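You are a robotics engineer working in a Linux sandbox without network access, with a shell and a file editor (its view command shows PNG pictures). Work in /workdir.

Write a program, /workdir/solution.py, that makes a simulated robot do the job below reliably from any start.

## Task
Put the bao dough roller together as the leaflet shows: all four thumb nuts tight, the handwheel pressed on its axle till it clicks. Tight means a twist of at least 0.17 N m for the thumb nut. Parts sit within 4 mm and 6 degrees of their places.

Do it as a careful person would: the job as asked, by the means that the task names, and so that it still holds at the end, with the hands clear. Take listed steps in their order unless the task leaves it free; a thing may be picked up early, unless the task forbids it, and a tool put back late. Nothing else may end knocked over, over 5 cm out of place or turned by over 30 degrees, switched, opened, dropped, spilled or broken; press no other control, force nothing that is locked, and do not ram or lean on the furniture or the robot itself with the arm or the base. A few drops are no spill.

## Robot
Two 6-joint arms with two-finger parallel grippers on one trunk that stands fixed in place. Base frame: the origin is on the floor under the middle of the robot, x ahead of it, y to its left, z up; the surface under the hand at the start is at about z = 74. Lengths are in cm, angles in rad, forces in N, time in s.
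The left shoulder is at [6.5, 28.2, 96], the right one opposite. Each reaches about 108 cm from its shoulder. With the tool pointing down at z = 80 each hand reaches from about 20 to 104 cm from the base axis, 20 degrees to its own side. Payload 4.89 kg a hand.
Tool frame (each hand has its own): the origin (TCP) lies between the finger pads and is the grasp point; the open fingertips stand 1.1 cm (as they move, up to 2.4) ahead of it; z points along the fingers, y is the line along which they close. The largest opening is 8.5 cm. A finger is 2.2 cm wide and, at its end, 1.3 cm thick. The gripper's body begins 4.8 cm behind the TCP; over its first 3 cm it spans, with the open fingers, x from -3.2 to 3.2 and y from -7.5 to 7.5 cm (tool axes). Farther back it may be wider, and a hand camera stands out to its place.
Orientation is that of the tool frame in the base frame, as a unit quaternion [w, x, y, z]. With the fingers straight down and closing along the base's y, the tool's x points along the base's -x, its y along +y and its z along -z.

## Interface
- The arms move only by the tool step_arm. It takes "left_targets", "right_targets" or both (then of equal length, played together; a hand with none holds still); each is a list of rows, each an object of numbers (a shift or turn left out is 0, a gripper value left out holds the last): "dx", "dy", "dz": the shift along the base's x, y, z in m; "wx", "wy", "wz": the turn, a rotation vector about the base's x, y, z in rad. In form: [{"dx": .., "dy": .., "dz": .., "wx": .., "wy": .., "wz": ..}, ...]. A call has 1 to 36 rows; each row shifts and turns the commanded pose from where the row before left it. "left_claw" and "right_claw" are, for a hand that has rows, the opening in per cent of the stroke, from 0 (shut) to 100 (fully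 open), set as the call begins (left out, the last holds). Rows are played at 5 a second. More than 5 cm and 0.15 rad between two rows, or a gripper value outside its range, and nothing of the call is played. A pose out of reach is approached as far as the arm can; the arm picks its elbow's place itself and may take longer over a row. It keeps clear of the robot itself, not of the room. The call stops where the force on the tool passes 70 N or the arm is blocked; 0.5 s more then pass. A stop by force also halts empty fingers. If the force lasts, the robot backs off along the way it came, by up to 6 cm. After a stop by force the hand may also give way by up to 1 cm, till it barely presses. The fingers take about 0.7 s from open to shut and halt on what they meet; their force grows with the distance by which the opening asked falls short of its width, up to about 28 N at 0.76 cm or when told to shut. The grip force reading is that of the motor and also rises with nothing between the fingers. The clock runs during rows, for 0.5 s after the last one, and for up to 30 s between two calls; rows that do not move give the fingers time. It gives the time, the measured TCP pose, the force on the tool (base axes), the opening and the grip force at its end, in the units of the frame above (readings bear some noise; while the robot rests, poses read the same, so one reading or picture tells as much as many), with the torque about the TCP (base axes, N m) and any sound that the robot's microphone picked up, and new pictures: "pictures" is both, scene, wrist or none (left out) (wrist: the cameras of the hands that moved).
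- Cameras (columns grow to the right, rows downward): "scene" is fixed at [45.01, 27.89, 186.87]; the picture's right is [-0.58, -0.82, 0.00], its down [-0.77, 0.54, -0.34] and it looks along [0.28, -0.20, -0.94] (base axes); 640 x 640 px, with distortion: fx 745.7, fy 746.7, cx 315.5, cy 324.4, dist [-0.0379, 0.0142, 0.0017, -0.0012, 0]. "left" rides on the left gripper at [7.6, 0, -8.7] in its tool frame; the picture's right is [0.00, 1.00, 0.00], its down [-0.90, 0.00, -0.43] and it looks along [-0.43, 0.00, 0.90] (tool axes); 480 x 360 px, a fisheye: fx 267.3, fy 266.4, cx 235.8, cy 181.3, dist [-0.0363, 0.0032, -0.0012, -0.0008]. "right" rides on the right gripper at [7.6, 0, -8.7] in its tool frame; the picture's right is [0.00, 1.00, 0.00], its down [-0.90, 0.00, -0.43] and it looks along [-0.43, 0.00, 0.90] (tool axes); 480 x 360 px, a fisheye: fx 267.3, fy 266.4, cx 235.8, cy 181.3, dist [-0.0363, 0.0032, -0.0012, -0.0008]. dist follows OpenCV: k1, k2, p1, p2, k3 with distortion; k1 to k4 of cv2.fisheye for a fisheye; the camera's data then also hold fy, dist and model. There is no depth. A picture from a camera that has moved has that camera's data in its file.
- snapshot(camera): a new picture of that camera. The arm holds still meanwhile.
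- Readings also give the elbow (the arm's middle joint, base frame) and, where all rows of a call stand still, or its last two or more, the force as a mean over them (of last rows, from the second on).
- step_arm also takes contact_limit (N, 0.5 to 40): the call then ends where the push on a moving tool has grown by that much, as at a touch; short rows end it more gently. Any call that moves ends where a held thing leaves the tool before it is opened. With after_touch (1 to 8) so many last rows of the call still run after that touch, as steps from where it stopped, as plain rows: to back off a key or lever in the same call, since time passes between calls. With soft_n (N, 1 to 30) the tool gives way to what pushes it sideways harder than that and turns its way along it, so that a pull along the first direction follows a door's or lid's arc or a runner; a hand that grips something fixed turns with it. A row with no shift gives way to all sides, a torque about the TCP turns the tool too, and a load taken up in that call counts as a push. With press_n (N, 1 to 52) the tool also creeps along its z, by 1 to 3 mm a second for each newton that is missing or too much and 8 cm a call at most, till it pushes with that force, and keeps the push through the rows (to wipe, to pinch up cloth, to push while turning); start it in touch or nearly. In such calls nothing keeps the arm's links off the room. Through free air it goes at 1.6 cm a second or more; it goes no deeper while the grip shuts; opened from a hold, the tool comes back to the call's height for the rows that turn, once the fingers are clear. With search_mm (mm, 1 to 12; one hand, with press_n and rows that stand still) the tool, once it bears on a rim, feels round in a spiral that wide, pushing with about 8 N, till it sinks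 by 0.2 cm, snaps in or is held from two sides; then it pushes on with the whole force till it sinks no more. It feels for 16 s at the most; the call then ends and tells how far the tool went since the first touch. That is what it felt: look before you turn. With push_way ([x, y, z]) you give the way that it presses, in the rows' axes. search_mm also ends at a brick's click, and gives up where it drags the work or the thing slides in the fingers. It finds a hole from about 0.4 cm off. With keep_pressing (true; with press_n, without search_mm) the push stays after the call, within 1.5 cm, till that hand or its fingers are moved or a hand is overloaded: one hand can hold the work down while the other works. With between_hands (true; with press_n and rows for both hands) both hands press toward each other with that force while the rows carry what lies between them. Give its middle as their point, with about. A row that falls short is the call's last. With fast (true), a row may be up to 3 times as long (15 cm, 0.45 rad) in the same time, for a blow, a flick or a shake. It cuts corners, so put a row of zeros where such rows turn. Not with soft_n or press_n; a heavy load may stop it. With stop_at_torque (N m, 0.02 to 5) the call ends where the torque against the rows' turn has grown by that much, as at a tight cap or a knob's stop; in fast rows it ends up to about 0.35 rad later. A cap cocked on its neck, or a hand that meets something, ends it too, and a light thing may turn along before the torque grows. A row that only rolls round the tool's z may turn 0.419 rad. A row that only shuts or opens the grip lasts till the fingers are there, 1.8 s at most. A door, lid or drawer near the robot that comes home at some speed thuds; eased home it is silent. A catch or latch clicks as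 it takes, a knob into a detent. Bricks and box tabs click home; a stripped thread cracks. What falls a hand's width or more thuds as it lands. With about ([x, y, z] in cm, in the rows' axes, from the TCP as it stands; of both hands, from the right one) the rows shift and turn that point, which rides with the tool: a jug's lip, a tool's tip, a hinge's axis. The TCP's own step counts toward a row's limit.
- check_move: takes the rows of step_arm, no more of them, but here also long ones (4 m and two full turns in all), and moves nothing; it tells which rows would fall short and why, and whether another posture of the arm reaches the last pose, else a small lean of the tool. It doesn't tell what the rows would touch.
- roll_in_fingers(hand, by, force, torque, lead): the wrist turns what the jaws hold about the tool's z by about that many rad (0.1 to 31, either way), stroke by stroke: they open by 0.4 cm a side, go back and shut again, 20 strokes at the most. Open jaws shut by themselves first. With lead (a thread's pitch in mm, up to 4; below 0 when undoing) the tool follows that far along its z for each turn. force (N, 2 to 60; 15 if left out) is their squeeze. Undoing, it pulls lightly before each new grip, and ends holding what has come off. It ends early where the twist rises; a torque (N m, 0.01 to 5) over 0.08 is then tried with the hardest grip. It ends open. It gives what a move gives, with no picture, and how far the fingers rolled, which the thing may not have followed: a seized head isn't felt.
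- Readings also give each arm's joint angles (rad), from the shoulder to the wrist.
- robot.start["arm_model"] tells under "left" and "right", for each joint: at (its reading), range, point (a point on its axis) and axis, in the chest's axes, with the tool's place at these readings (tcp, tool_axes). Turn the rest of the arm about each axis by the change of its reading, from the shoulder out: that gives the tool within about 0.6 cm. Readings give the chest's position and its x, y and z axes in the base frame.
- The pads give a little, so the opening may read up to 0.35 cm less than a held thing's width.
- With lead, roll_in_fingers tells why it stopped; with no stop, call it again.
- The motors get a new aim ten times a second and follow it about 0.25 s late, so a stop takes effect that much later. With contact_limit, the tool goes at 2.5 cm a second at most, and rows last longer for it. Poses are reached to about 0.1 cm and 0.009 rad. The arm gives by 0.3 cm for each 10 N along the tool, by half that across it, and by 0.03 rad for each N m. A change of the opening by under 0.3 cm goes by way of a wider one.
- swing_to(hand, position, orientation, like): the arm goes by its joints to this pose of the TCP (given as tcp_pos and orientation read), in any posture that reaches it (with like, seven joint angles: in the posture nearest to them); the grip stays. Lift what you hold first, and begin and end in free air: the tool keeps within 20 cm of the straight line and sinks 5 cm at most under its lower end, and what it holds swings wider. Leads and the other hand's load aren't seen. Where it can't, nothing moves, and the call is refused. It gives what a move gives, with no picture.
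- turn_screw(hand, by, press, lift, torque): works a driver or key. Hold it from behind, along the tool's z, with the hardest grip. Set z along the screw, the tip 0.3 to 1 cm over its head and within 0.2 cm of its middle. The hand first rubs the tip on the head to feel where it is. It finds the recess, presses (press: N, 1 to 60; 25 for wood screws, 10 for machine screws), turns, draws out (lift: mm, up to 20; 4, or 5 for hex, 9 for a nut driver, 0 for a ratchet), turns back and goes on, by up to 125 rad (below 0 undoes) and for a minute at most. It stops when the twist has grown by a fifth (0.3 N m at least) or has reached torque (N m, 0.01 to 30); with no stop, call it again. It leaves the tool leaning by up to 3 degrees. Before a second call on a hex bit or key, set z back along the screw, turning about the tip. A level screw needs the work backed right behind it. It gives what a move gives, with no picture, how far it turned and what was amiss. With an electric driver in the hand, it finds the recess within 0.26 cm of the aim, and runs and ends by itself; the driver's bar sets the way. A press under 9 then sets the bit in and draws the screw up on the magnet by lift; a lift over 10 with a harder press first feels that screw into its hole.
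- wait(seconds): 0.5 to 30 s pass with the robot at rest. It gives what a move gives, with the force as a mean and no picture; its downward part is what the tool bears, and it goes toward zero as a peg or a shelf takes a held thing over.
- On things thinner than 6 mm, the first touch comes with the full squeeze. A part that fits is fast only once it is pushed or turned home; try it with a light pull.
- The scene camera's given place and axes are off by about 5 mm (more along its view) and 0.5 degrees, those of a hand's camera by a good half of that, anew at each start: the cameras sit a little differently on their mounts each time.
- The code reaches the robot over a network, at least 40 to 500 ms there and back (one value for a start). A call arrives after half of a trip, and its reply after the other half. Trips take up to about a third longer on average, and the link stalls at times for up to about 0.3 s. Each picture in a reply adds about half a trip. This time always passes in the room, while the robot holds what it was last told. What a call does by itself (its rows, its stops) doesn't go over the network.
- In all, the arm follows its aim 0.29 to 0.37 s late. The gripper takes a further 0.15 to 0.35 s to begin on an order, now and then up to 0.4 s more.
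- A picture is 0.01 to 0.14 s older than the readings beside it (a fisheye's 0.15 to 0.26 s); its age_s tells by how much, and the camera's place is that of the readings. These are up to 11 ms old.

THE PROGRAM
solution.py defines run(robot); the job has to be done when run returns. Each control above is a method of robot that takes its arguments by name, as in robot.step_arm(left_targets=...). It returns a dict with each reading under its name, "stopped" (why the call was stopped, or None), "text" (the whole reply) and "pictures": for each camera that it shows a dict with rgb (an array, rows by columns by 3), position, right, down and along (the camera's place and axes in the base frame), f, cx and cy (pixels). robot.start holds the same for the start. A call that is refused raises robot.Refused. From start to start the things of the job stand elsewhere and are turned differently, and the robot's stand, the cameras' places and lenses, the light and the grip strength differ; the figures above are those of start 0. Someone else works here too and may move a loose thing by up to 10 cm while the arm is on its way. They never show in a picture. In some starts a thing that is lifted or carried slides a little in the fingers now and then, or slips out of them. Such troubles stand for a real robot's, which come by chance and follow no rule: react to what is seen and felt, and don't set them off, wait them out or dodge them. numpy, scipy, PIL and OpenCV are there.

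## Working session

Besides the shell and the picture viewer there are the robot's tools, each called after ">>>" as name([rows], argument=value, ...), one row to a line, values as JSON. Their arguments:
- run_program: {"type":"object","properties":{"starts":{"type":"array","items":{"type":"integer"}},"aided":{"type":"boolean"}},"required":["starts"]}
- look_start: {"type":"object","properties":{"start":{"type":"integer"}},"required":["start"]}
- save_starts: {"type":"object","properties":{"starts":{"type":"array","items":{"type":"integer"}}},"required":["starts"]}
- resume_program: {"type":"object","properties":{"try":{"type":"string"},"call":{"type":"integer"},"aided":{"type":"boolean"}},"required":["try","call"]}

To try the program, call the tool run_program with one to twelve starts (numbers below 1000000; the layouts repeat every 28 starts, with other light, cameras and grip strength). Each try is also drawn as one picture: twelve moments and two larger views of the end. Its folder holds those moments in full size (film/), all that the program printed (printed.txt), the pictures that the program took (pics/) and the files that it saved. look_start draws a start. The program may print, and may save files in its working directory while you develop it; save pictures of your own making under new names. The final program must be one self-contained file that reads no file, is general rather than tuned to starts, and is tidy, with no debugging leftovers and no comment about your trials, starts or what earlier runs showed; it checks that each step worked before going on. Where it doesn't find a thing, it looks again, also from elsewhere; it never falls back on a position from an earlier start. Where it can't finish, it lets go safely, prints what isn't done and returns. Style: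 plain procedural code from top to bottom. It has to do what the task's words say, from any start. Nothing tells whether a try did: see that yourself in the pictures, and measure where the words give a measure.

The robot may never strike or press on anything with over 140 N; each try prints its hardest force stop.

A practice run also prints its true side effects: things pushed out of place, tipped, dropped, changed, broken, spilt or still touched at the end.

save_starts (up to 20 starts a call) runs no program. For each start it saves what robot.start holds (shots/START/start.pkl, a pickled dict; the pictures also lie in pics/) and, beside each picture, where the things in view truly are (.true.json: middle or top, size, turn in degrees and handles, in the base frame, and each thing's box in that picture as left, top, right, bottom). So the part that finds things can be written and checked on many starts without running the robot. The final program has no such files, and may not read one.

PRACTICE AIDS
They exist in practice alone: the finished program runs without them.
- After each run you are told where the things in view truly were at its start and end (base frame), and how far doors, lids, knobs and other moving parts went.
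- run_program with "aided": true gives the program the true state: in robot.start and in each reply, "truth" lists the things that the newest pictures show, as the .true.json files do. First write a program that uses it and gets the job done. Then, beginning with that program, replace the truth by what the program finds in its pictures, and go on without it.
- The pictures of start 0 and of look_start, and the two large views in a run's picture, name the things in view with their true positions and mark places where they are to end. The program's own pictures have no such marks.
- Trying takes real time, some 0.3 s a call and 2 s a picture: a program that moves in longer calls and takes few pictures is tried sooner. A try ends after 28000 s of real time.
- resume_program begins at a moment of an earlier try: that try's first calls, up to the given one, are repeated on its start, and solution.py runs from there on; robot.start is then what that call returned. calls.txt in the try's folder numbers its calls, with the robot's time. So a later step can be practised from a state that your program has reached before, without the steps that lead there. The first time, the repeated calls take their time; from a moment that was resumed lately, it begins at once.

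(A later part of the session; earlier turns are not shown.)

>>> run_program(starts=[208,209,210,211,212,213,214,215,216,217,218,219])

```text
start 208: the program ran to its end; ended at 1678 s after 415 calls; force stops 0; side effects: none; picture: runs/039_start208/film.png
truly, at the start (base frame, cm): brass block middle [92.7, 20.9, 75.3], turned 83.0 degrees; brass block middle [63.6, 14.1, 75.3], turned 82.0 degrees; white block middle [65.9, 29.3, 76.0], turned -98.0 degrees; white block middle [62.0, 36.8, 76.0], turned -74.0 degrees; black block middle [72.7, 22.1, 75.2], turned -103.0 degrees; black block middle [91.3, 14.8, 75.2], turned 52.0 degrees; wooden roller middle [63.7, -17.6, 76.3], turned -3.0 degrees; steel roller middle [70.3, -19.2, 76.3], turned -3.0 degrees; finger guard middle [80.6, -26.5, 75.0], turned -78.0 degrees; feed shelf middle [87.6, 34.3, 75.0], turned 21.0 degrees; dough tray middle [93.0, 2.0, 75.1], turned 87.0 degrees; thumb nut middle [83.7, 16.6, 74.7], turned -75.0 degrees; thumb nut middle [75.0, 14.4, 74.7], turned 65.0 degrees; thumb nut middle [87.5, -14.7, 74.7], turned -166.0 degrees; thumb nut middle [89.3, -30.4, 74.7], turned -105.0 degrees; handwheel middle [96.4, -24.9, 76.1], turned -20.0 degrees
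truly, at the end (base frame, cm): brass block middle [74.4, -5.0, 76.1], turned 91.0 degrees; brass block middle [74.6, 9.0, 76.1], turned 90.0 degrees; white block middle [74.5, 9.0, 79.4], turned -90.0 degrees; white block middle [74.5, -5.0, 79.4], turned -90.0 degrees; black block middle [74.5, 9.1, 82.6], turned -90.0 degrees; black block middle [74.4, -5.0, 82.6], turned 90.0 degrees; wooden roller middle [74.5, 2.0, 77.4], turned 0.0 degrees; steel roller middle [74.5, 0.9, 81.4], turned 0.0 degrees; finger guard middle [74.6, 2.0, 84.8], turned 90.0 degrees; feed shelf middle [67.3, 2.0, 79.6], turned 90.0 degrees; dough tray middle [82.0, 2.0, 75.9], turned 90.0 degrees; thumb nut middle [76.9, 9.0, 84.9], turned -86.0 degrees; thumb nut middle [72.1, 9.0, 84.9], turned 100.0 degrees; thumb nut middle [72.1, -5.0, 84.9], turned 167.0 degrees; thumb nut middle [76.9, -5.0, 84.9], turned -138.0 degrees; handwheel middle [74.5, -9.2, 81.4], turned 179.0 degrees
The roller is put together.

start 209: the program ran to its end; ended at 1622 s after 390 calls; force stops 0; side effects: none; picture: runs/039_start209/film.png
truly, at the start (base frame, cm): brass block middle [61.1, 11.2, 75.3], turned -11.0 degrees; brass block middle [77.7, 18.4, 75.3], turned -33.0 degrees; white block middle [72.0, 37.0, 76.0], turned -10.0 degrees; white block middle [61.6, -3.5, 76.0], turned 15.0 degrees; black block middle [67.4, 22.5, 75.2], turned -2.0 degrees; black block middle [68.1, 29.2, 75.2], turned 100.0 degrees; wooden roller middle [63.9, -28.3, 76.3], turned 2.0 degrees; steel roller middle [70.6, -29.2, 76.3], turned 2.0 degrees; finger guard middle [81.6, -28.7, 75.0], turned -114.0 degrees; feed shelf middle [92.2, 27.8, 75.0], turned -158.0 degrees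; dough tray middle [93.9, 10.1, 75.1], turned 38.0 degrees; thumb nut middle [74.0, 12.2, 74.7], turned -14.0 degrees; thumb nut middle [105.2, -35.1, 74.7], turned -33.0 degrees; thumb nut middle [58.6, -11.8, 74.7], turned -109.0 degrees; thumb nut middle [65.6, -16.5, 74.7], turned -75.0 degrees; handwheel middle [93.9, -28.3, 76.1], turned 35.0 degrees
truly, at the end (base frame, cm): brass block middle [74.5, -10.0, 76.1], turned -89.0 degrees; brass block middle [74.4, 4.0, 76.1], turned -90.0 degrees; white block middle [74.5, -10.0, 79.4], turned -90.0 degrees; white block middle [74.5, 4.1, 79.4], turned -90.0 degrees; black block middle [74.4, 4.1, 82.6], turned -90.0 degrees; black block middle [74.5, -10.0, 82.6], turned 90.0 degrees; wooden roller middle [74.5, -3.0, 77.4], turned -180.0 degrees; steel roller middle [74.5, -4.0, 81.4], turned 0.0 degrees; finger guard middle [74.5, -2.9, 84.8], turned -90.0 degrees; feed shelf middle [67.3, -3.0, 79.6], turned -90.0 degrees; dough tray middle [82.0, -2.9, 75.9], turned -90.0 degrees; thumb nut middle [72.1, 4.0, 84.9], turned -31.0 degrees; thumb nut middle [76.9, -10.0, 84.9], turned -94.0 degrees; thumb nut middle [72.1, -10.0, 84.9], turned -137.0 degrees; thumb nut middle [76.9, 4.0, 84.9], turned -93.0 degrees; handwheel middle [74.5, -14.1, 81.4], turned 179.0 degrees
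The roller is put together.

start 210: the program ran to its end; ended at 1974 s after 522 calls; force stops 0; side effects: none; picture: runs/039_start210/film.png
truly, at the start (base frame, cm): brass block middle [65.6, -14.4, 75.3], turned -53.0 degrees; brass block middle [66.3, 23.9, 75.3], turned -84.0 degrees; white block middle [73.1, 14.2, 76.0], turned -33.0 degrees; white block middle [93.9, 3.2, 76.0], turned 60.0 degrees; black block middle [64.5, 41.6, 75.2], turned 111.0 degrees; black block middle [94.7, 34.8, 75.2], turned -100.0 degrees; wooden roller middle [63.5, -28.0, 76.3], turned 7.0 degrees; steel roller middle [70.2, -28.3, 76.3], turned 7.0 degrees; finger guard middle [79.5, -21.4, 75.0], turned -84.0 degrees; feed shelf middle [81.5, 41.1, 75.0], turned -169.0 degrees; dough tray middle [83.3, 25.6, 75.1], turned 77.0 degrees; thumb nut middle [96.6, 8.9, 74.7], turned 151.0 degrees; thumb nut middle [92.9, -14.0, 74.7], turned 49.0 degrees; thumb nut middle [90.7, -21.8, 74.7], turned -135.0 degrees; thumb nut middle [71.9, -13.9, 74.7], turned -34.0 degrees; handwheel middle [92.7, -35.2, 76.1], turned 84.0 degrees
truly, at the end (base frame, cm): brass block middle [74.6, -5.1, 76.1], turned -90.0 degrees; brass block middle [74.6, 9.1, 76.1], turned -90.0 degrees; white block middle [74.5, 9.0, 79.4], turned -90.0 degrees; white block middle [74.5, -5.0, 79.4], turned 90.0 degrees; black block middle [74.5, -5.0, 82.6], turned 90.0 degrees; black block middle [74.5, 9.0, 82.6], turned -90.0 degrees; wooden roller middle [74.5, 1.9, 77.4], turned 0.0 degrees; steel roller middle [74.5, 0.9, 81.4], turned 0.0 degrees; finger guard middle [74.6, 2.0, 84.8], turned 90.0 degrees; feed shelf middle [67.3, 1.9, 79.6], turned -90.0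 degrees; dough tray middle [82.0, 2.0, 75.9], turned 90.0 degrees; thumb nut middle [76.9, 9.0, 84.9], turned 58.0 degrees; thumb nut middle [72.1, -5.0, 84.9], turned 136.0 degrees; thumb nut middle [76.9, -5.0, 84.9], turned -171.0 degrees; thumb nut middle [72.1, 9.0, 84.9], turned -40.0 degrees; handwheel middle [74.5, -9.2, 81.4], turned 180.0 degrees
the left hand was stopped: stopped in row 8 (left hand): the held thing left the tool; the commanded pose is now the measured one
the left hand was stopped: stopped in row 18 (left hand): the held thing left the tool; the commanded pose is now the measured one
the handwheel is not where it should be
The roller is put together.

start 211: the program ran to its end; ended at 2248 s after 506 calls; force stops 0; side effects: none; picture: runs/039_start211/film.png
truly, at the start (base frame, cm): brass block middle [59.8, 11.3, 75.3], turned -17.0 degrees; brass block middle [84.9, 38.3, 75.3], turned 65.0 degrees; white block middle [72.1, 19.8, 76.0], turned 17.0 degrees; white block middle [74.3, 36.0, 76.0], turned 160.0 degrees; black block middle [62.2, 35.5, 75.2], turned -68.0 degrees; black block middle [66.8, 20.0, 75.2], turned -16.0 degrees; wooden roller middle [61.9, -23.9, 76.3], turned -10.0 degrees; steel roller middle [68.2, -26.2, 76.3], turned -10.0 degrees; finger guard middle [79.5, -18.5, 75.0], turned 104.0 degrees; feed shelf middle [95.5, 28.3, 75.0], turned -166.0 degrees; dough tray middle [93.9, 6.0, 75.1], turned 88.0 degrees; thumb nut middle [90.5, -17.4, 74.7], turned 109.0 degrees; thumb nut middle [70.7, -13.0, 74.7], turned -168.0 degrees; thumb nut middle [96.3, -6.9, 74.7], turned 106.0 degrees; thumb nut middle [87.6, -23.2, 74.7], turned -151.0 degrees; handwheel middle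 [81.4, -36.2, 76.1], turned 9.0 degrees
truly, at the end (base frame, cm): brass block middle [74.5, 9.0, 76.1], turned -89.0 degrees; brass block middle [74.5, -5.0, 76.1], turned 90.0 degrees; white block middle [74.4, 9.0, 79.4], turned 90.0 degrees; white block middle [74.5, -5.0, 79.4], turned 90.0 degrees; black block middle [74.4, -5.0, 82.6], turned -90.0 degrees; black block middle [74.5, 9.0, 82.6], turned -90.0 degrees; wooden roller middle [74.5, 2.0, 77.4], turned 0.0 degrees; steel roller middle [74.5, 0.9, 81.4], turned 0.0 degrees; finger guard middle [74.5, 2.0, 84.8], turned -90.0 degrees; feed shelf middle [67.3, 2.1, 79.6], turned -90.0 degrees; dough tray middle [82.0, 1.9, 75.9], turned -90.0 degrees; thumb nut middle [72.1, -5.0, 84.9], turned 99.0 degrees; thumb nut middle [72.1, 9.0, 84.9], turned 157.0 degrees; thumb nut middle [76.9, 9.0, 84.9], turned 121.0 degrees; thumb nut middle [76.9, -5.0, 84.9], turned 178.0 degrees; handwheel middle [74.5, -9.2, 81.4], turned 0.0 degrees
the left hand was stopped: stopped in row 1 (left hand): the held thing left the tool; the commanded pose is now the measured one
the left hand was stopped: stopped in row 14 (left hand): the held thing left the tool; the commanded pose is now the measured one
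the right hand was stopped: stopped in row 4 (right hand): the held thing left the tool; the commanded pose is now the measured one
the right hand was stopped: stopped in row 4 (right hand): the held thing left the tool; the commanded pose is now the measured one
The roller is put together.

start 212: the program ran to its end; ended at 1894 s after 481 calls; force stops 0; side effects: none; picture: runs/039_start212/film.png
truly, at the start (base frame, cm): brass block middle [69.3, 17.8, 75.3], turned -118.0 degrees; brass block middle [58.6, -5.2, 75.3], turned -161.0 degrees; white block middle [91.9, 39.5, 76.0], turned 136.0 degrees; white block middle [82.4, 43.0, 76.0], turned -126.0 degrees; black block middle [64.6, 24.9, 75.2], turned -79.0 degrees; black block middle [73.0, 27.1, 75.2], turned 79.0 degrees; wooden roller middle [61.1, -26.7, 76.3], turned 15.0 degrees; steel roller middle [67.8, -26.2, 76.3], turned 15.0 degrees; finger guard middle [79.4, -25.5, 75.0], turned -84.0 degrees; feed shelf middle [84.1, 23.9, 75.0], turned 94.0 degrees; dough tray middle [93.1, 12.0, 75.1], turned -92.0 degrees; thumb nut middle [99.5, 22.1, 74.7], turned -92.0 degrees; thumb nut middle [96.9, 2.0, 74.7], turned -58.0 degrees; thumb nut middle [75.7, -10.6, 74.7], turned 170.0 degrees; thumb nut middle [92.2, -29.6, 74.7], turned -110.0 degrees; handwheel middle [88.6, -12.1, 76.1], turned -81.0 degrees
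truly, at the end (base frame, cm): brass block middle [74.4, 9.0, 76.1], turned -90.0 degrees; brass block middle [74.4, -5.0, 76.1], turned -90.0 degrees; white block middle [74.5, -5.0, 79.4], turned 90.0 degrees; white block middle [74.5, 9.0, 79.4], turned -90.0 degrees; black block middle [74.4, -5.0, 82.6], turned -90.0 degrees; black block middle [74.5, 9.0, 82.6], turned 90.0 degrees; wooden roller middle [74.5, 2.1, 77.4], turned 0.0 degrees; steel roller middle [74.5, 0.9, 81.4], turned 0.0 degrees; finger guard middle [74.5, 2.0, 84.8], turned -90.0 degrees; feed shelf middle [67.3, 2.0, 79.6], turned 90.0 degrees; dough tray middle [82.0, 2.0, 75.9], turned 90.0 degrees; thumb nut middle [76.9, -5.0, 84.9], turned 172.0 degrees; thumb nut middle [76.9, 9.0, 84.9], turned -123.0 degrees; thumb nut middle [72.1, 9.0, 84.9], turned 41.0 degrees; thumb nut middle [72.1, -5.0, 84.9], turned -124.0 degrees; handwheel middle [74.5, -9.2, 81.4], turned 179.0 degrees
the right hand was stopped: stopped in row 9 (right hand): the held thing left the tool; the commanded pose is now the measured one
the left hand was stopped: stopped in row 4 (left hand): the held thing left the tool; the commanded pose is now the measured one
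The roller is put together.

start 213: the program ran to its end; ended at 1654 s after 404 calls; force stops 0; side effects: none; picture: runs/039_start213/film.png
truly, at the start (base frame, cm): brass block middle [77.5, 21.9, 75.3], turned 84.0 degrees; brass block middle [65.6, 17.6, 75.3], turned 166.0 degrees; white block middle [60.2, 14.5, 76.0], turned 152.0 degrees; white block middle [88.5, 37.3, 76.0], turned -120.0 degrees; black block middle [71.6, 30.2, 75.2], turned -86.0 degrees; black block middle [65.1, 26.8, 75.2], turned 90.0 degrees; wooden roller middle [60.1, -20.6, 76.3], turned -5.0 degrees; steel roller middle [66.5, -22.4, 76.3], turned -5.0 degrees; finger guard middle [75.1, -23.3, 75.0], turned 92.0 degrees; feed shelf middle [91.3, 24.6, 75.0], turned -94.0 degrees; dough tray middle [94.2, -10.2, 75.1], turned 151.0 degrees; thumb nut middle [83.4, -22.6, 74.7], turned 148.0 degrees; thumb nut middle [78.0, 14.7, 74.7], turned 55.0 degrees; thumb nut middle [95.7, -21.4, 74.7], turned 21.0 degrees; thumb nut middle [92.7, 3.5, 74.7], turned 10.0 degrees; handwheel middle [92.2, -35.4, 76.1], turned 74.0 degrees
truly, at the end (base frame, cm): brass block middle [74.5, -5.0, 76.1], turned 91.0 degrees; brass block middle [74.4, 9.0, 76.1], turned 90.0 degrees; white block middle [74.4, 9.1, 79.4], turned 90.0 degrees; white block middle [74.5, -5.0, 79.4], turned -90.0 degrees; black block middle [74.4, -5.0, 82.6], turned -90.0 degrees; black block middle [74.5, 9.1, 82.6], turned 90.0 degrees; wooden roller middle [74.5, 2.1, 77.4], turned -180.0 degrees; steel roller middle [74.5, 1.0, 81.4], turned 0.0 degrees; finger guard middle [74.5, 2.0, 84.8], turned 90.0 degrees; feed shelf middle [67.3, 2.0, 79.6], turned -90.0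 degrees; dough tray middle [82.0, 2.0, 75.9], turned -90.0 degrees; thumb nut middle [72.1, -5.0, 84.9], turned 140.0 degrees; thumb nut middle [72.1, 9.0, 84.9], turned 146.0 degrees; thumb nut middle [76.9, -5.0, 84.9], turned -13.0 degrees; thumb nut middle [76.9, 9.0, 84.9], turned -60.0 degrees; handwheel middle [74.5, -9.2, 81.4], turned 1.0 degrees
The roller is put together.

start 214: the program ran to its end; ended at 1716 s after 422 calls; force stops 0; side effects: none; picture: runs/039_start214/film.png
truly, at the start (base frame, cm): brass block middle [68.5, 21.7, 75.3], turned 87.0 degrees; brass block middle [77.4, 22.6, 75.3], turned -147.0 degrees; white block middle [60.6, 22.7, 76.0], turned -142.0 degrees; white block middle [86.8, 43.9, 76.0], turned 109.0 degrees; black block middle [71.2, 35.6, 75.2], turned -12.0 degrees; black block middle [78.6, 33.4, 75.2], turned -115.0 degrees; wooden roller middle [61.2, -20.7, 76.3], turned -2.0 degrees; steel roller middle [67.8, -22.1, 76.3], turned -2.0 degrees; finger guard middle [78.9, -15.9, 75.0], turned -113.0 degrees; feed shelf middle [92.2, 28.5, 75.0], turned 28.0 degrees; dough tray middle [97.3, 7.0, 75.1], turned -91.0 degrees; thumb nut middle [89.9, 4.6, 74.7], turned 60.0 degrees; thumb nut middle [87.4, -28.1, 74.7], turned -169.0 degrees; thumb nut middle [61.8, -2.8, 74.7], turned 162.0 degrees; thumb nut middle [91.8, -15.4, 74.7], turned -143.0 degrees; handwheel middle [92.1, -7.4, 76.1], turned 66.0 degrees
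truly, at the end (base frame, cm): brass block middle [74.6, 0.0, 76.1], turned 90.0 degrees; brass block middle [74.5, 14.1, 76.1], turned -90.0 degrees; white block middle [74.5, 14.0, 79.4], turned -90.0 degrees; white block middle [74.6, 0.1, 79.4], turned 90.0 degrees; black block middle [74.6, 0.0, 82.6], turned -90.0 degrees; black block middle [74.5, 14.0, 82.6], turned -90.0 degrees; wooden roller middle [74.5, 7.0, 77.4], turned -180.0 degrees; steel roller middle [74.6, 5.9, 81.4], turned 0.0 degrees; finger guard middle [74.5, 7.1, 84.8], turned 90.0 degrees; feed shelf middle [67.3, 6.9, 79.6], turned 90.0 degrees; dough tray middle [82.1, 7.0, 75.9], turned -90.0 degrees; thumb nut middle [76.9, 14.0, 84.9], turned -35.0 degrees; thumb nut middle [76.9, 0.0, 84.9], turned 175.0 degrees; thumb nut middle [72.1, 14.0, 84.9], turned 141.0 degrees; thumb nut middle [72.1, 0.0, 84.9], turned 175.0 degrees; handwheel middle [74.7, -4.2, 81.4], turned 1.0 degrees
the dough tray is not where it should be
The roller is put together.

start 215: the program ran to its end; ended at 1606 s after 418 calls; force stops 0; side effects: none; picture: runs/039_start215/film.png
truly, at the start (base frame, cm): brass block middle [64.4, 8.9, 75.3], turned 149.0 degrees; brass block middle [73.2, 31.2, 75.3], turned 111.0 degrees; white block middle [64.1, 18.5, 76.0], turned -64.0 degrees; white block middle [82.9, 44.9, 76.0], turned -29.0 degrees; black block middle [86.4, 24.4, 75.2], turned 141.0 degrees; black block middle [63.6, 29.6, 75.2], turned 121.0 degrees; wooden roller middle [70.0, -15.3, 76.3], turned -24.0 degrees; steel roller middle [75.6, -19.1, 76.3], turned -24.0 degrees; finger guard middle [96.0, -34.9, 75.0], turned 37.0 degrees; feed shelf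 middle [91.2, 35.8, 75.0], turned -90.0 degrees; dough tray middle [97.4, 21.8, 75.1], turned 14.0 degrees; thumb nut middle [90.7, -8.5, 74.7], turned 20.0 degrees; thumb nut middle [74.2, 23.6, 74.7], turned -27.0 degrees; thumb nut middle [93.8, -19.0, 74.7], turned 15.0 degrees; thumb nut middle [77.8, -34.7, 74.7], turned -166.0 degrees; handwheel middle [102.2, -17.6, 76.1], turned 89.0 degrees
truly, at the end (base frame, cm): brass block middle [79.5, 14.0, 76.1], turned 91.0 degrees; brass block middle [79.6, 0.0, 76.1], turned 89.0 degrees; white block middle [79.5, 14.0, 79.4], turned -90.0 degrees; white block middle [79.5, 0.0, 79.4], turned -90.0 degrees; black block middle [79.5, 14.1, 82.6], turned 90.0 degrees; black block middle [79.5, -0.1, 82.6], turned 90.0 degrees; wooden roller middle [79.5, 7.1, 77.4], turned 180.0 degrees; steel roller middle [79.6, 5.9, 81.4], turned 0.0 degrees; finger guard middle [79.4, 7.1, 84.8], turned 90.0 degrees; feed shelf middle [72.3, 7.0, 79.6], turned -90.0 degrees; dough tray middle [87.0, 7.0, 75.9], turned -90.0 degrees; thumb nut middle [81.9, 14.0, 84.9], turned -26.0 degrees; thumb nut middle [77.1, 14.0, 84.9], turned -61.0 degrees; thumb nut middle [77.1, 0.0, 84.9], turned -25.0 degrees; thumb nut middle [81.9, 0.0, 84.9], turned 155.0 degrees; handwheel middle [79.6, -4.2, 81.4], turned 179.0 degrees
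The roller is put together.

start 216: the program ran to its end; ended at 1681 s after 416 calls; force stops 0; side effects: none; picture: runs/039_start216/film.png
truly, at the start (base frame, cm): brass block middle [60.7, 16.5, 75.3], turned 116.0 degrees; brass block middle [71.8, -11.9, 75.3], turned 63.0 degrees; white block middle [59.6, 3.1, 76.0], turned 71.0 degrees; white block middle [71.4, 18.3, 76.0], turned -149.0 degrees; black block middle [63.4, 26.3, 75.2], turned 76.0 degrees; black block middle [66.3, 36.8, 75.2], turned -34.0 degrees; wooden roller middle [61.3, -28.9, 76.3], turned 20.0 degrees; steel roller middle [67.9, -27.7, 76.3], turned 20.0 degrees; finger guard middle [79.5, -25.7, 75.0], turned -96.0 degrees; feed shelf middle [89.1, 30.8, 75.0], turned 96.0 degrees; dough tray middle [95.4, 8.8, 75.1], turned 59.0 degrees; thumb nut middle [92.6, 18.1, 74.7], turned -4.0 degrees; thumb nut middle [85.9, 20.6, 74.7], turned 76.0 degrees; thumb nut middle [87.7, -17.1, 74.7], turned 151.0 degrees; thumb nut middle [94.1, -20.2, 74.7], turned 150.0 degrees; handwheel middle [97.4, -31.0, 76.1], turned 140.0 degrees
truly, at the end (base frame, cm): brass block middle [74.6, 9.0, 76.1], turned 89.0 degrees; brass block middle [74.5, -5.0, 76.1], turned 91.0 degrees; white block middle [74.5, -5.0, 79.4], turned 90.0 degrees; white block middle [74.5, 9.0, 79.4], turned -90.0 degrees; black block middle [74.5, 9.0, 82.6], turned 90.0 degrees; black block middle [74.5, -5.0, 82.6], turned -90.0 degrees; wooden roller middle [74.6, 2.0, 77.4], turned 180.0 degrees; steel roller middle [74.5, 0.9, 81.4], turned 0.0 degrees; finger guard middle [74.5, 2.0, 84.8], turned -90.0 degrees; feed shelf middle [67.3, 1.9, 79.6], turned 90.0 degrees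; dough tray middle [82.0, 2.0, 75.9], turned -90.0 degrees; thumb nut middle [76.9, 9.0, 84.9], turned -81.0 degrees; thumb nut middle [72.1, 9.0, 84.9], turned 43.0 degrees; thumb nut middle [72.1, -5.0, 84.9], turned 127.0 degrees; thumb nut middle [76.9, -5.0, 84.9], turned 116.0 degrees; handwheel middle [74.5, -9.2, 81.4], turned 179.0 degrees
The roller is put together.

start 217: the program ran to its end; ended at 1686 s after 415 calls; force stops 0; side effects: none; picture: runs/039_start217/film.png
truly, at the start (base frame, cm): brass block middle [60.4, -9.2, 75.3], turned 102.0 degrees; brass block middle [68.6, 37.2, 75.3], turned 44.0 degrees; white block middle [74.3, 25.3, 76.0], turned -21.0 degrees; white block middle [79.2, 36.0, 76.0], turned 139.0 degrees; black block middle [67.0, 48.2, 75.2], turned 126.0 degrees; black block middle [64.9, 26.5, 75.2], turned -136.0 degrees; wooden roller middle [64.6, -22.6, 76.3], turned -7.0 degrees; steel roller middle [71.0, -24.6, 76.3], turned -7.0 degrees; finger guard middle [85.4, -15.0, 75.0], turned -102.0 degrees; feed shelf middle [93.5, 37.4, 75.0], turned -179.0 degrees; dough tray middle [91.1, 21.5, 75.1], turned -7.0 degrees; thumb nut middle [95.5, -32.3, 74.7], turned 76.0 degrees; thumb nut middle [92.1, 8.1, 74.7], turned -54.0 degrees; thumb nut middle [90.8, 0.5, 74.7], turned -95.0 degrees; thumb nut middle [96.7, -18.3, 74.7], turned 142.0 degrees; handwheel middle [86.9, -30.9, 76.1], turned 56.0 degrees
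truly, at the end (base frame, cm): brass block middle [74.5, 0.0, 76.1], turned 90.0 degrees; brass block middle [74.5, 14.0, 76.1], turned 90.0 degrees; white block middle [74.6, 13.9, 79.4], turned -90.0 degrees; white block middle [74.6, 0.0, 79.4], turned 90.0 degrees; black block middle [74.5, 0.0, 82.6], turned 90.0 degrees; black block middle [74.5, 14.1, 82.6], turned -90.0 degrees; wooden roller middle [74.5, 7.0, 77.4], turned 0.0 degrees; steel roller middle [74.6, 5.9, 81.4], turned 0.0 degrees; finger guard middle [74.5, 6.9, 84.8], turned -90.0 degrees; feed shelf middle [67.3, 7.1, 79.6], turned 90.0 degrees; dough tray middle [82.0, 7.1, 75.9], turned 90.0 degrees; thumb nut middle [76.9, 0.0, 84.9], turned 44.0 degrees; thumb nut middle [72.1, 14.0, 84.9], turned -130.0 degrees; thumb nut middle [76.9, 14.0, 84.9], turned -82.0 degrees; thumb nut middle [72.1, 0.0, 84.9], turned 78.0 degrees; handwheel middle [74.6, -4.3, 81.4], turned 1.0 degrees
The roller is put together.

start 218: the program ran to its end; ended at 1604 s after 404 calls; force stops 0; side effects: none; picture: runs/039_start218/film.png
truly, at the start (base frame, cm): brass block middle [60.7, -8.4, 75.3], turned -124.0 degrees; brass block middle [70.0, 20.7, 75.3], turned 95.0 degrees; white block middle [79.8, 22.4, 76.0], turned 95.0 degrees; white block middle [59.5, 11.4, 76.0], turned -176.0 degrees; black block middle [65.9, 27.3, 75.2], turned 4.0 degrees; black block middle [77.7, 38.9, 75.2], turned 85.0 degrees; wooden roller middle [62.5, -25.4, 76.3], turned -9.0 degrees; steel roller middle [68.9, -27.6, 76.3], turned -9.0 degrees; finger guard middle [80.7, -35.6, 75.0], turned -84.0 degrees; feed shelf middle [92.3, 25.7, 75.0], turned -36.0 degrees;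 dough tray middle [92.4, 14.1, 75.1], turned -177.0 degrees; thumb nut middle [97.0, 7.3, 74.7], turned 16.0 degrees; thumb nut middle [85.3, -22.5, 74.7], turned -21.0 degrees; thumb nut middle [79.0, -20.2, 74.7], turned -19.0 degrees; thumb nut middle [99.4, -27.4, 74.7], turned 71.0 degrees; handwheel middle [93.7, 1.4, 76.1], turned 176.0 degrees
truly, at the end (base frame, cm): brass block middle [74.4, -5.0, 76.1], turned -90.0 degrees; brass block middle [74.5, 9.0, 76.1], turned 90.0 degrees; white block middle [74.5, 9.0, 79.4], turned 90.0 degrees; white block middle [74.5, -5.0, 79.4], turned -90.0 degrees; black block middle [74.5, 9.0, 82.6], turned 90.0 degrees; black block middle [74.5, -5.0, 82.6], turned 90.0 degrees; wooden roller middle [74.5, 2.1, 77.4], turned 180.0 degrees; steel roller middle [74.5, 0.9, 81.4], turned 0.0 degrees; finger guard middle [74.5, 2.0, 84.8], turned -90.0 degrees; feed shelf middle [67.3, 2.0, 79.6], turned -90.0 degrees; dough tray middle [82.0, 2.0, 75.9], turned 90.0 degrees; thumb nut middle [72.1, 9.0, 84.9], turned -97.0 degrees; thumb nut middle [72.1, -5.0, 84.9], turned -52.0 degrees; thumb nut middle [76.9, 9.0, 84.9], turned -48.0 degrees; thumb nut middle [76.9, -5.0, 84.9], turned 21.0 degrees; handwheel middle [74.6, -9.3, 81.4], turned 180.0 degrees
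The roller is put together.

start 219: the program ran to its end; ended at 2268 s after 542 calls; force stops 0; side effects: none; picture: runs/039_start219/film.png
truly, at the start (base frame, cm): brass block middle [69.2, 9.7, 75.3], turned -31.0 degrees; brass block middle [79.3, -21.5, 75.3], turned -125.0 degrees; white block middle [71.0, 26.1, 76.0], turned 25.0 degrees; white block middle [60.7, 31.8, 76.0], turned 64.0 degrees; black block middle [59.9, 3.2, 75.2], turned 159.0 degrees; black block middle [75.7, 32.5, 75.2], turned 100.0 degrees; wooden roller middle [66.8, -36.2, 76.3], turned -12.0 degrees; steel roller middle [73.0, -38.8, 76.3], turned -12.0 degrees; finger guard middle [107.0, -38.8, 75.0], turned -55.0 degrees; feed shelf middle [83.9, 18.5, 75.0], turned 93.0 degrees; dough tray middle [96.1, 1.5, 75.1], turned 110.0 degrees; thumb nut middle [58.2, -10.3, 74.7], turned -129.0 degrees; thumb nut middle [86.0, -34.9, 74.7], turned -74.0 degrees; thumb nut middle [95.9, -32.3, 74.7], turned 42.0 degrees; thumb nut middle [92.8, -16.4, 74.7], turned 105.0 degrees; handwheel middle [91.8, -50.7, 76.1], turned -50.0 degrees
truly, at the end (base frame, cm): brass block middle [74.5, -1.0, 76.1], turned 90.0 degrees; brass block middle [74.5, -15.1, 76.1], turned -90.0 degrees; white block middle [74.6, -0.9, 79.4], turned 90.0 degrees; white block middle [74.6, -15.0, 79.4], turned 90.0 degrees; black block middle [74.5, -1.0, 82.6], turned 90.0 degrees; black block middle [74.6, -15.1, 82.6], turned 90.0 degrees; wooden roller middle [74.5, -8.1, 77.4], turned 180.0 degrees; steel roller middle [74.6, -9.1, 81.4], turned 0.0 degrees; finger guard middle [74.4, -7.9, 84.8], turned -90.0 degrees; feed shelf middle [67.4, -8.1, 79.6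], turned 90.0 degrees; dough tray middle [82.0, -8.0, 75.9], turned 90.0 degrees; thumb nut middle [72.1, -1.0, 84.9], turned -159.0 degrees; thumb nut middle [72.1, -15.0, 84.9], turned -105.0 degrees; thumb nut middle [76.9, -15.0, 84.9], turned 36.0 degrees; thumb nut middle [76.9, -1.0, 84.9], turned 34.0 degrees; handwheel middle [74.6, -19.2, 81.4], turned 179.0 degrees
the left hand was stopped: stopped in row 7 (left hand): the held thing left the tool; the commanded pose is now the measured one
the right hand was stopped: stopped in row 9 (right hand): the held thing left the tool; the commanded pose is now the measured one
the right hand was stopped: stopped in row 10 (right hand): the held thing left the tool; the commanded pose is now the measured one
The roller is put together.
```

View /workdir/runs/039_start211/film.png

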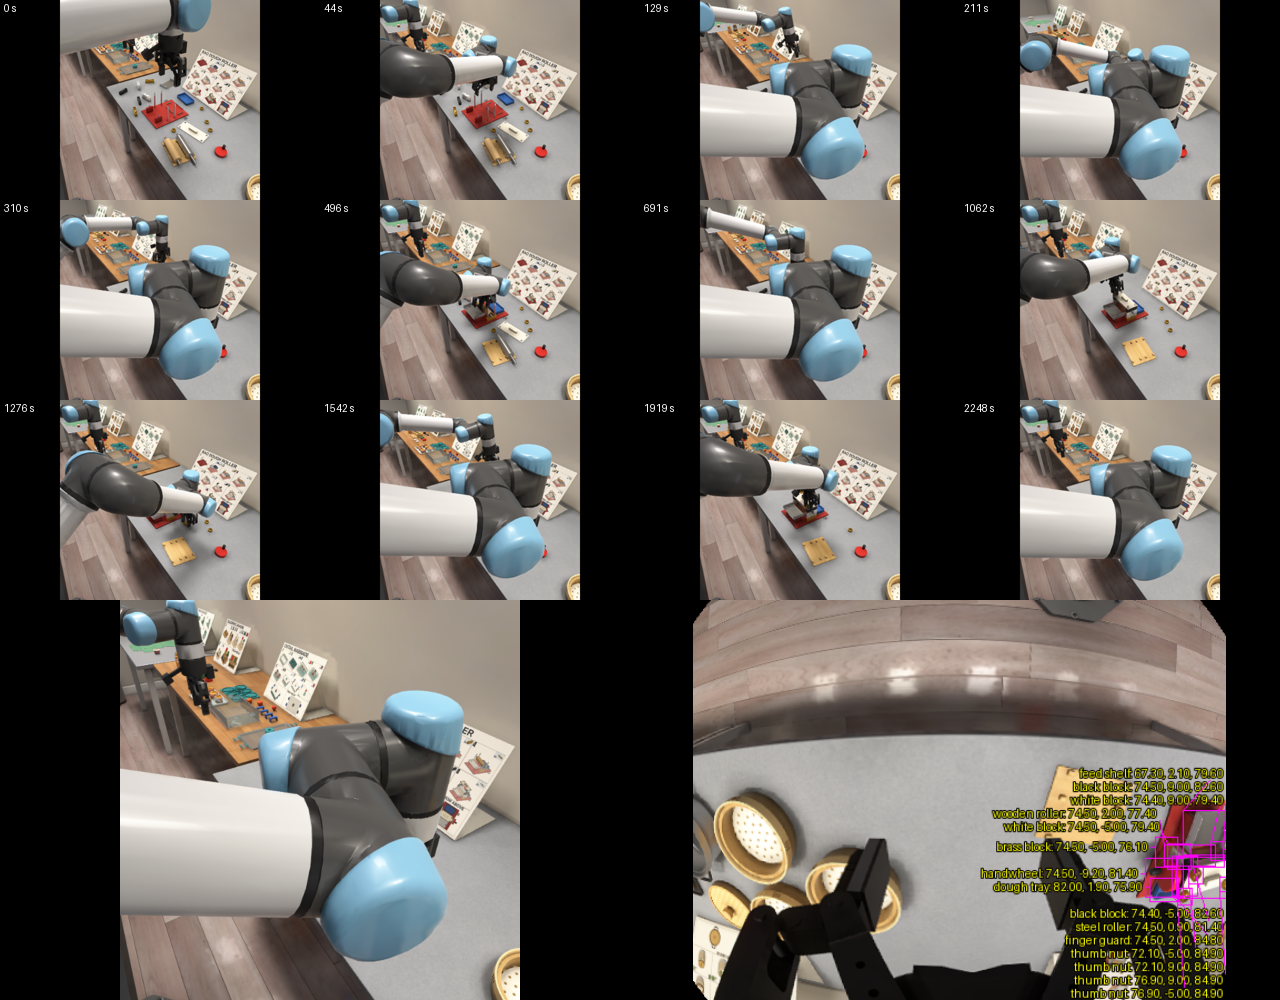

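View /workdir/runs/039_start210/film.png

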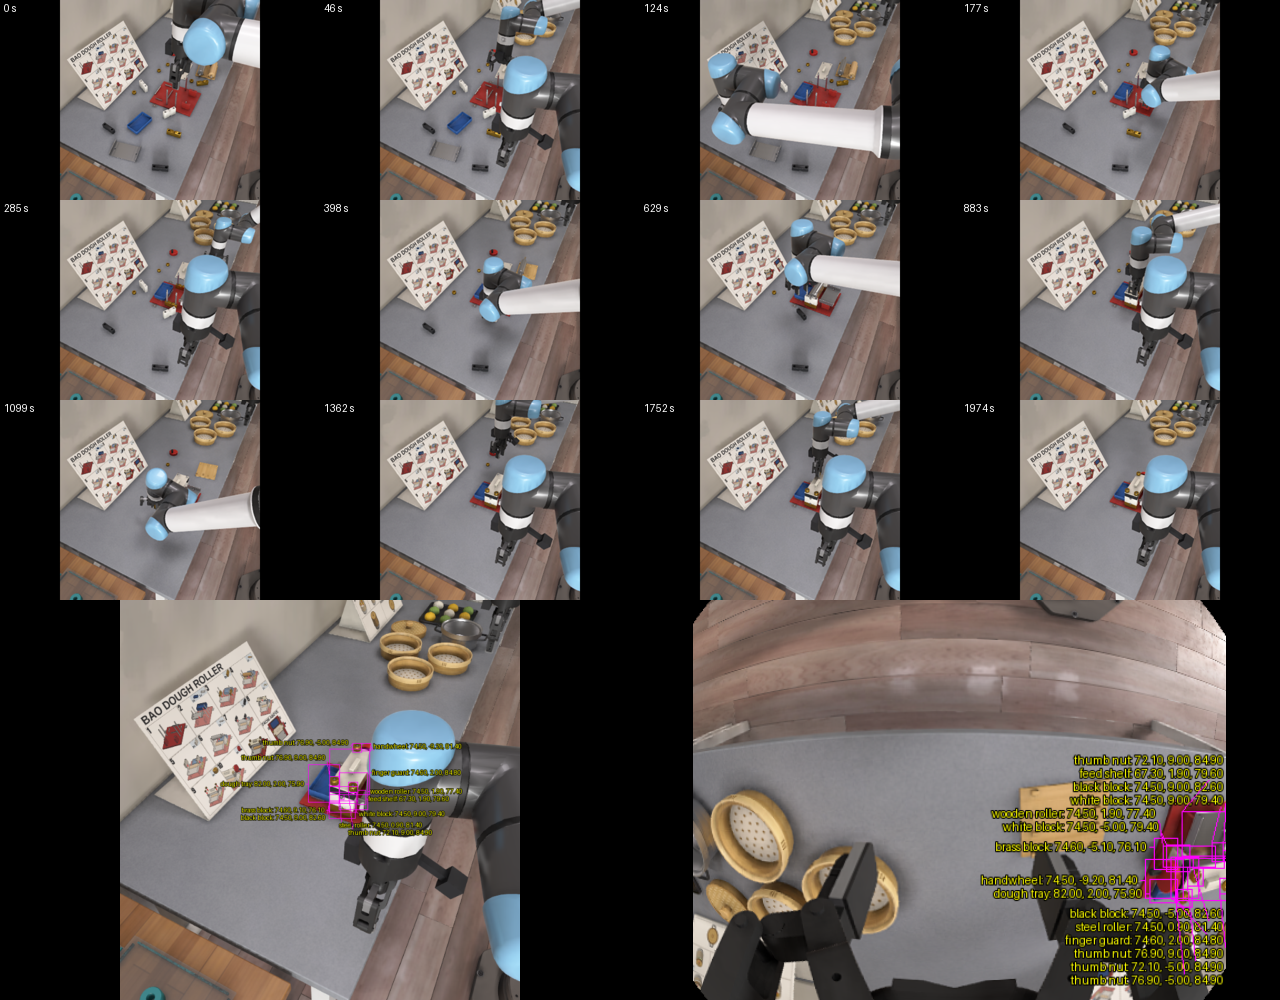

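```bash
cd /workdir; ls runs/038_start196/pics | head -150 | tr '\n' ' '; echo; ls runs/038_start196/film; awk '{print $4}' runs/038_start196/calls.txt | sort | uniq -c; grep -v -E "^[0-9]+ [0-9.]+ s [a-z_]+$" runs/038_start196/calls.txt | head
```

```text
000_left.json 000_left.png 000_right.json 000_right.png 000_scene.json 000_scene.png 002_left.json 002_left.png 003_left.json 003_left.png 005_left.json 005_left.png 006_left.json 006_left.png 009_right.json 009_right.png 011_right.json 011_right.png 012_right.json 012_right.png 014_right.json 014_right.png 015_right.json 015_right.png 017_right.json 017_right.png 018_right.json 018_right.png 022_left.json 022_left.png 023_left.json 023_left.png 025_left.json 025_left.png 028_left.json 028_left.png 029_left.json 029_left.png 033_left.json 033_left.png 034_left.json 034_left.png 036_left.json 036_left.png 037_left.json 037_left.png 040_right.json 040_right.png 041_right.json 041_right.png 042_right.json 042_right.png 044_right.json 044_right.png 047_left.json 047_left.png 048_left.json 048_left.png 050_left.json 050_left.png 053_right.json 053_right.png 054_right.json 054_right.png 056_right.json 056_right.png 060_left.json 060_left.png 061_left.json 061_left.png 067_left.json 067_left.png 073_left.json 073_left.png 075_left.json 075_left.png 076_left.json 076_left.png 082_left.json 082_left.png 092_left.json 092_left.png 093_left.json 093_left.png 095_left.json 095_left.png 096_left.json 096_left.png 102_left.json 102_left.png 112_left.json 112_left.png 113_left.json 113_left.png 115_left.json 115_left.png 116_left.json 116_left.png 122_left.json 122_left.png 133_left.json 133_left.png 134_left.json 134_left.png 136_left.json 136_left.png 137_left.json 137_left.png 143_left.json 143_left.png 154_left.json 154_left.png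 155_left.json 155_left.png 158_right.json 158_right.png 159_right.json 159_right.png 165_right.json 165_right.png 175_right.json 175_right.png 176_right.json 176_right.png 179_left.json 179_left.png 180_left.json 180_left.png 186_left.json 186_left.png 197_left.json 197_left.png 198_left.json 198_left.png 200_left.json 200_left.png 201_left.json 201_left.png 206_left.json 206_left.png 217_left.json 217_left.png 218_left.json 218_left.png 222_right.json 222_right.png 223_right.json 223_right.png 228_right.json 228_right.png 
00_0s.png
01_51s.png
02_106s.png
03_155s.png
04_277s.png
05_393s.png
06_496s.png
07_688s.png
08_1020s.png
09_1504s.png
10_1735s.png
11_2045s.png
     22 roll_in_fingers
    440 step_arm
```

```bash
cd /workdir && grep -n "was stopped" -B28 -A8 solution.py | sed -n 1,110p; grep -n "limit=\|contact_limit" solution.py
```

```text
1071-                "aside": aside, "drop": drop, "play": play, "snug": snug, "suits": suits}
1072-
1073-    def blocks(name, z, drop):
1074-        return [step(name, shift(0, v, z), STUD_TOP - z, drop=drop, snug=0.45, suits=upright) for v in (7, -7)]
1075-
1076-    return [step("dough tray", shift(7.48, 0, 0.8), 0.7, play=0.13, snug=0.22, suits=None),
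1077-            step("feed shelf", shift(-7.1, 0, 4.6), 1.3, aside=-1.5, play=0.07),
1078-            *blocks("brass block", 0.8, 3.2),
1079-            step("wooden roller", shift(0, 0, 1.6), 1.8, play=0.1, snug=0.35),
1080-            *blocks("white block", 3.4, 0.6),
1081-            step("steel roller", shift(0, 0, 5.6), 1.8, yaws=[0], play=0.1, snug=0.35),
1082-            *blocks("black block", 7.4, 1.2),
1083-            step("finger guard", shift(0, 0, 9.8), STUD_TOP - 9.8, snug=0.13),
1084-            *[step("thumb nut", shift(u, v, 10.2), STUD_TOP - 10.2, yaws=np.arange(12) * np.pi / 6, suits=upright)
1085-              for u, v in STUDS],
1086-            step("handwheel", shift(0, -9.3, 7.4) @ turn(QUARTER * X) @ turn(-QUARTER * Z), 1.3, yaws=[0], play=0.1,
1087-                 suits=slanting)]
1088-
1089-
1090-# ---------------------------------------------------------------- looking round
1091-
1092-PARTS = (["finger guard", "feed shelf", "dough tray", "handwheel", "wooden roller", "steel roller"]
1093-         + ["brass block", "white block", "black block"] * 2 + ["thumb nut"] * 4)
1094-
1095-
1096-def go(hand, *poses, **options):
1097-    stopped = move(hand, *poses, **options)
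1098-    if stopped:
1099:        raise Trouble(f"the {hand} hand was stopped: {stopped}")
1100-
1101-
1102-def travel(hand, pose, **options):
1103-    """Up, across above everything, and down to the pose."""
1104-    go(hand, aloft(state["aim"][hand]), aloft(pose), pose, **options)
1105-
1106-
1107-def view_of(hand, reading):
1291:    views.append(look(hand, retreat @ thing["pose"] @ grip, thing["pose"] @ grip, step=0.6, contact_limit=6))
1304:        go(hand, retreat @ state["aim"][hand], step=0.6, contact_limit=15)
1364:    go(hand, path[0], step=0.8, contact_limit=20)
1380:    if not move(load["hand"], tool_for(load, lifted(spot, 1)), step=0.6, contact_limit=6):
1381:        move(load["hand"], tool_for(load, lifted(spot, -0.5)), step=0.15, contact_limit=4)
1389:        if move(load["hand"], tool_for(load, over(pose, 0.3 * (5 - k))), gain=1 / k, contact_limit=10):
1396:    move(hand, tool_for(load, over(seat, height)), step=step, gain=0.2, contact_limit=limit)
1414:        move(load["hand"], tool_for(load, over(spiral(load, k + 1), height + 0.5)), step=0.3, contact_limit=15)
1459:        go(hand, tool_for(load, over(seat, max(height, 0.1))), step=0.2, contact_limit=8)
1477:        stopped = move(hand, shift(1.6 * outward) @ tool(hand), step=0.06, contact_limit=4)
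1484:    move(hand, tool_for(load, over(seat, clear)), step=0.3, contact_limit=10)
1507:            move(hand, aloft(tool(hand)), step=1, contact_limit=15)
```

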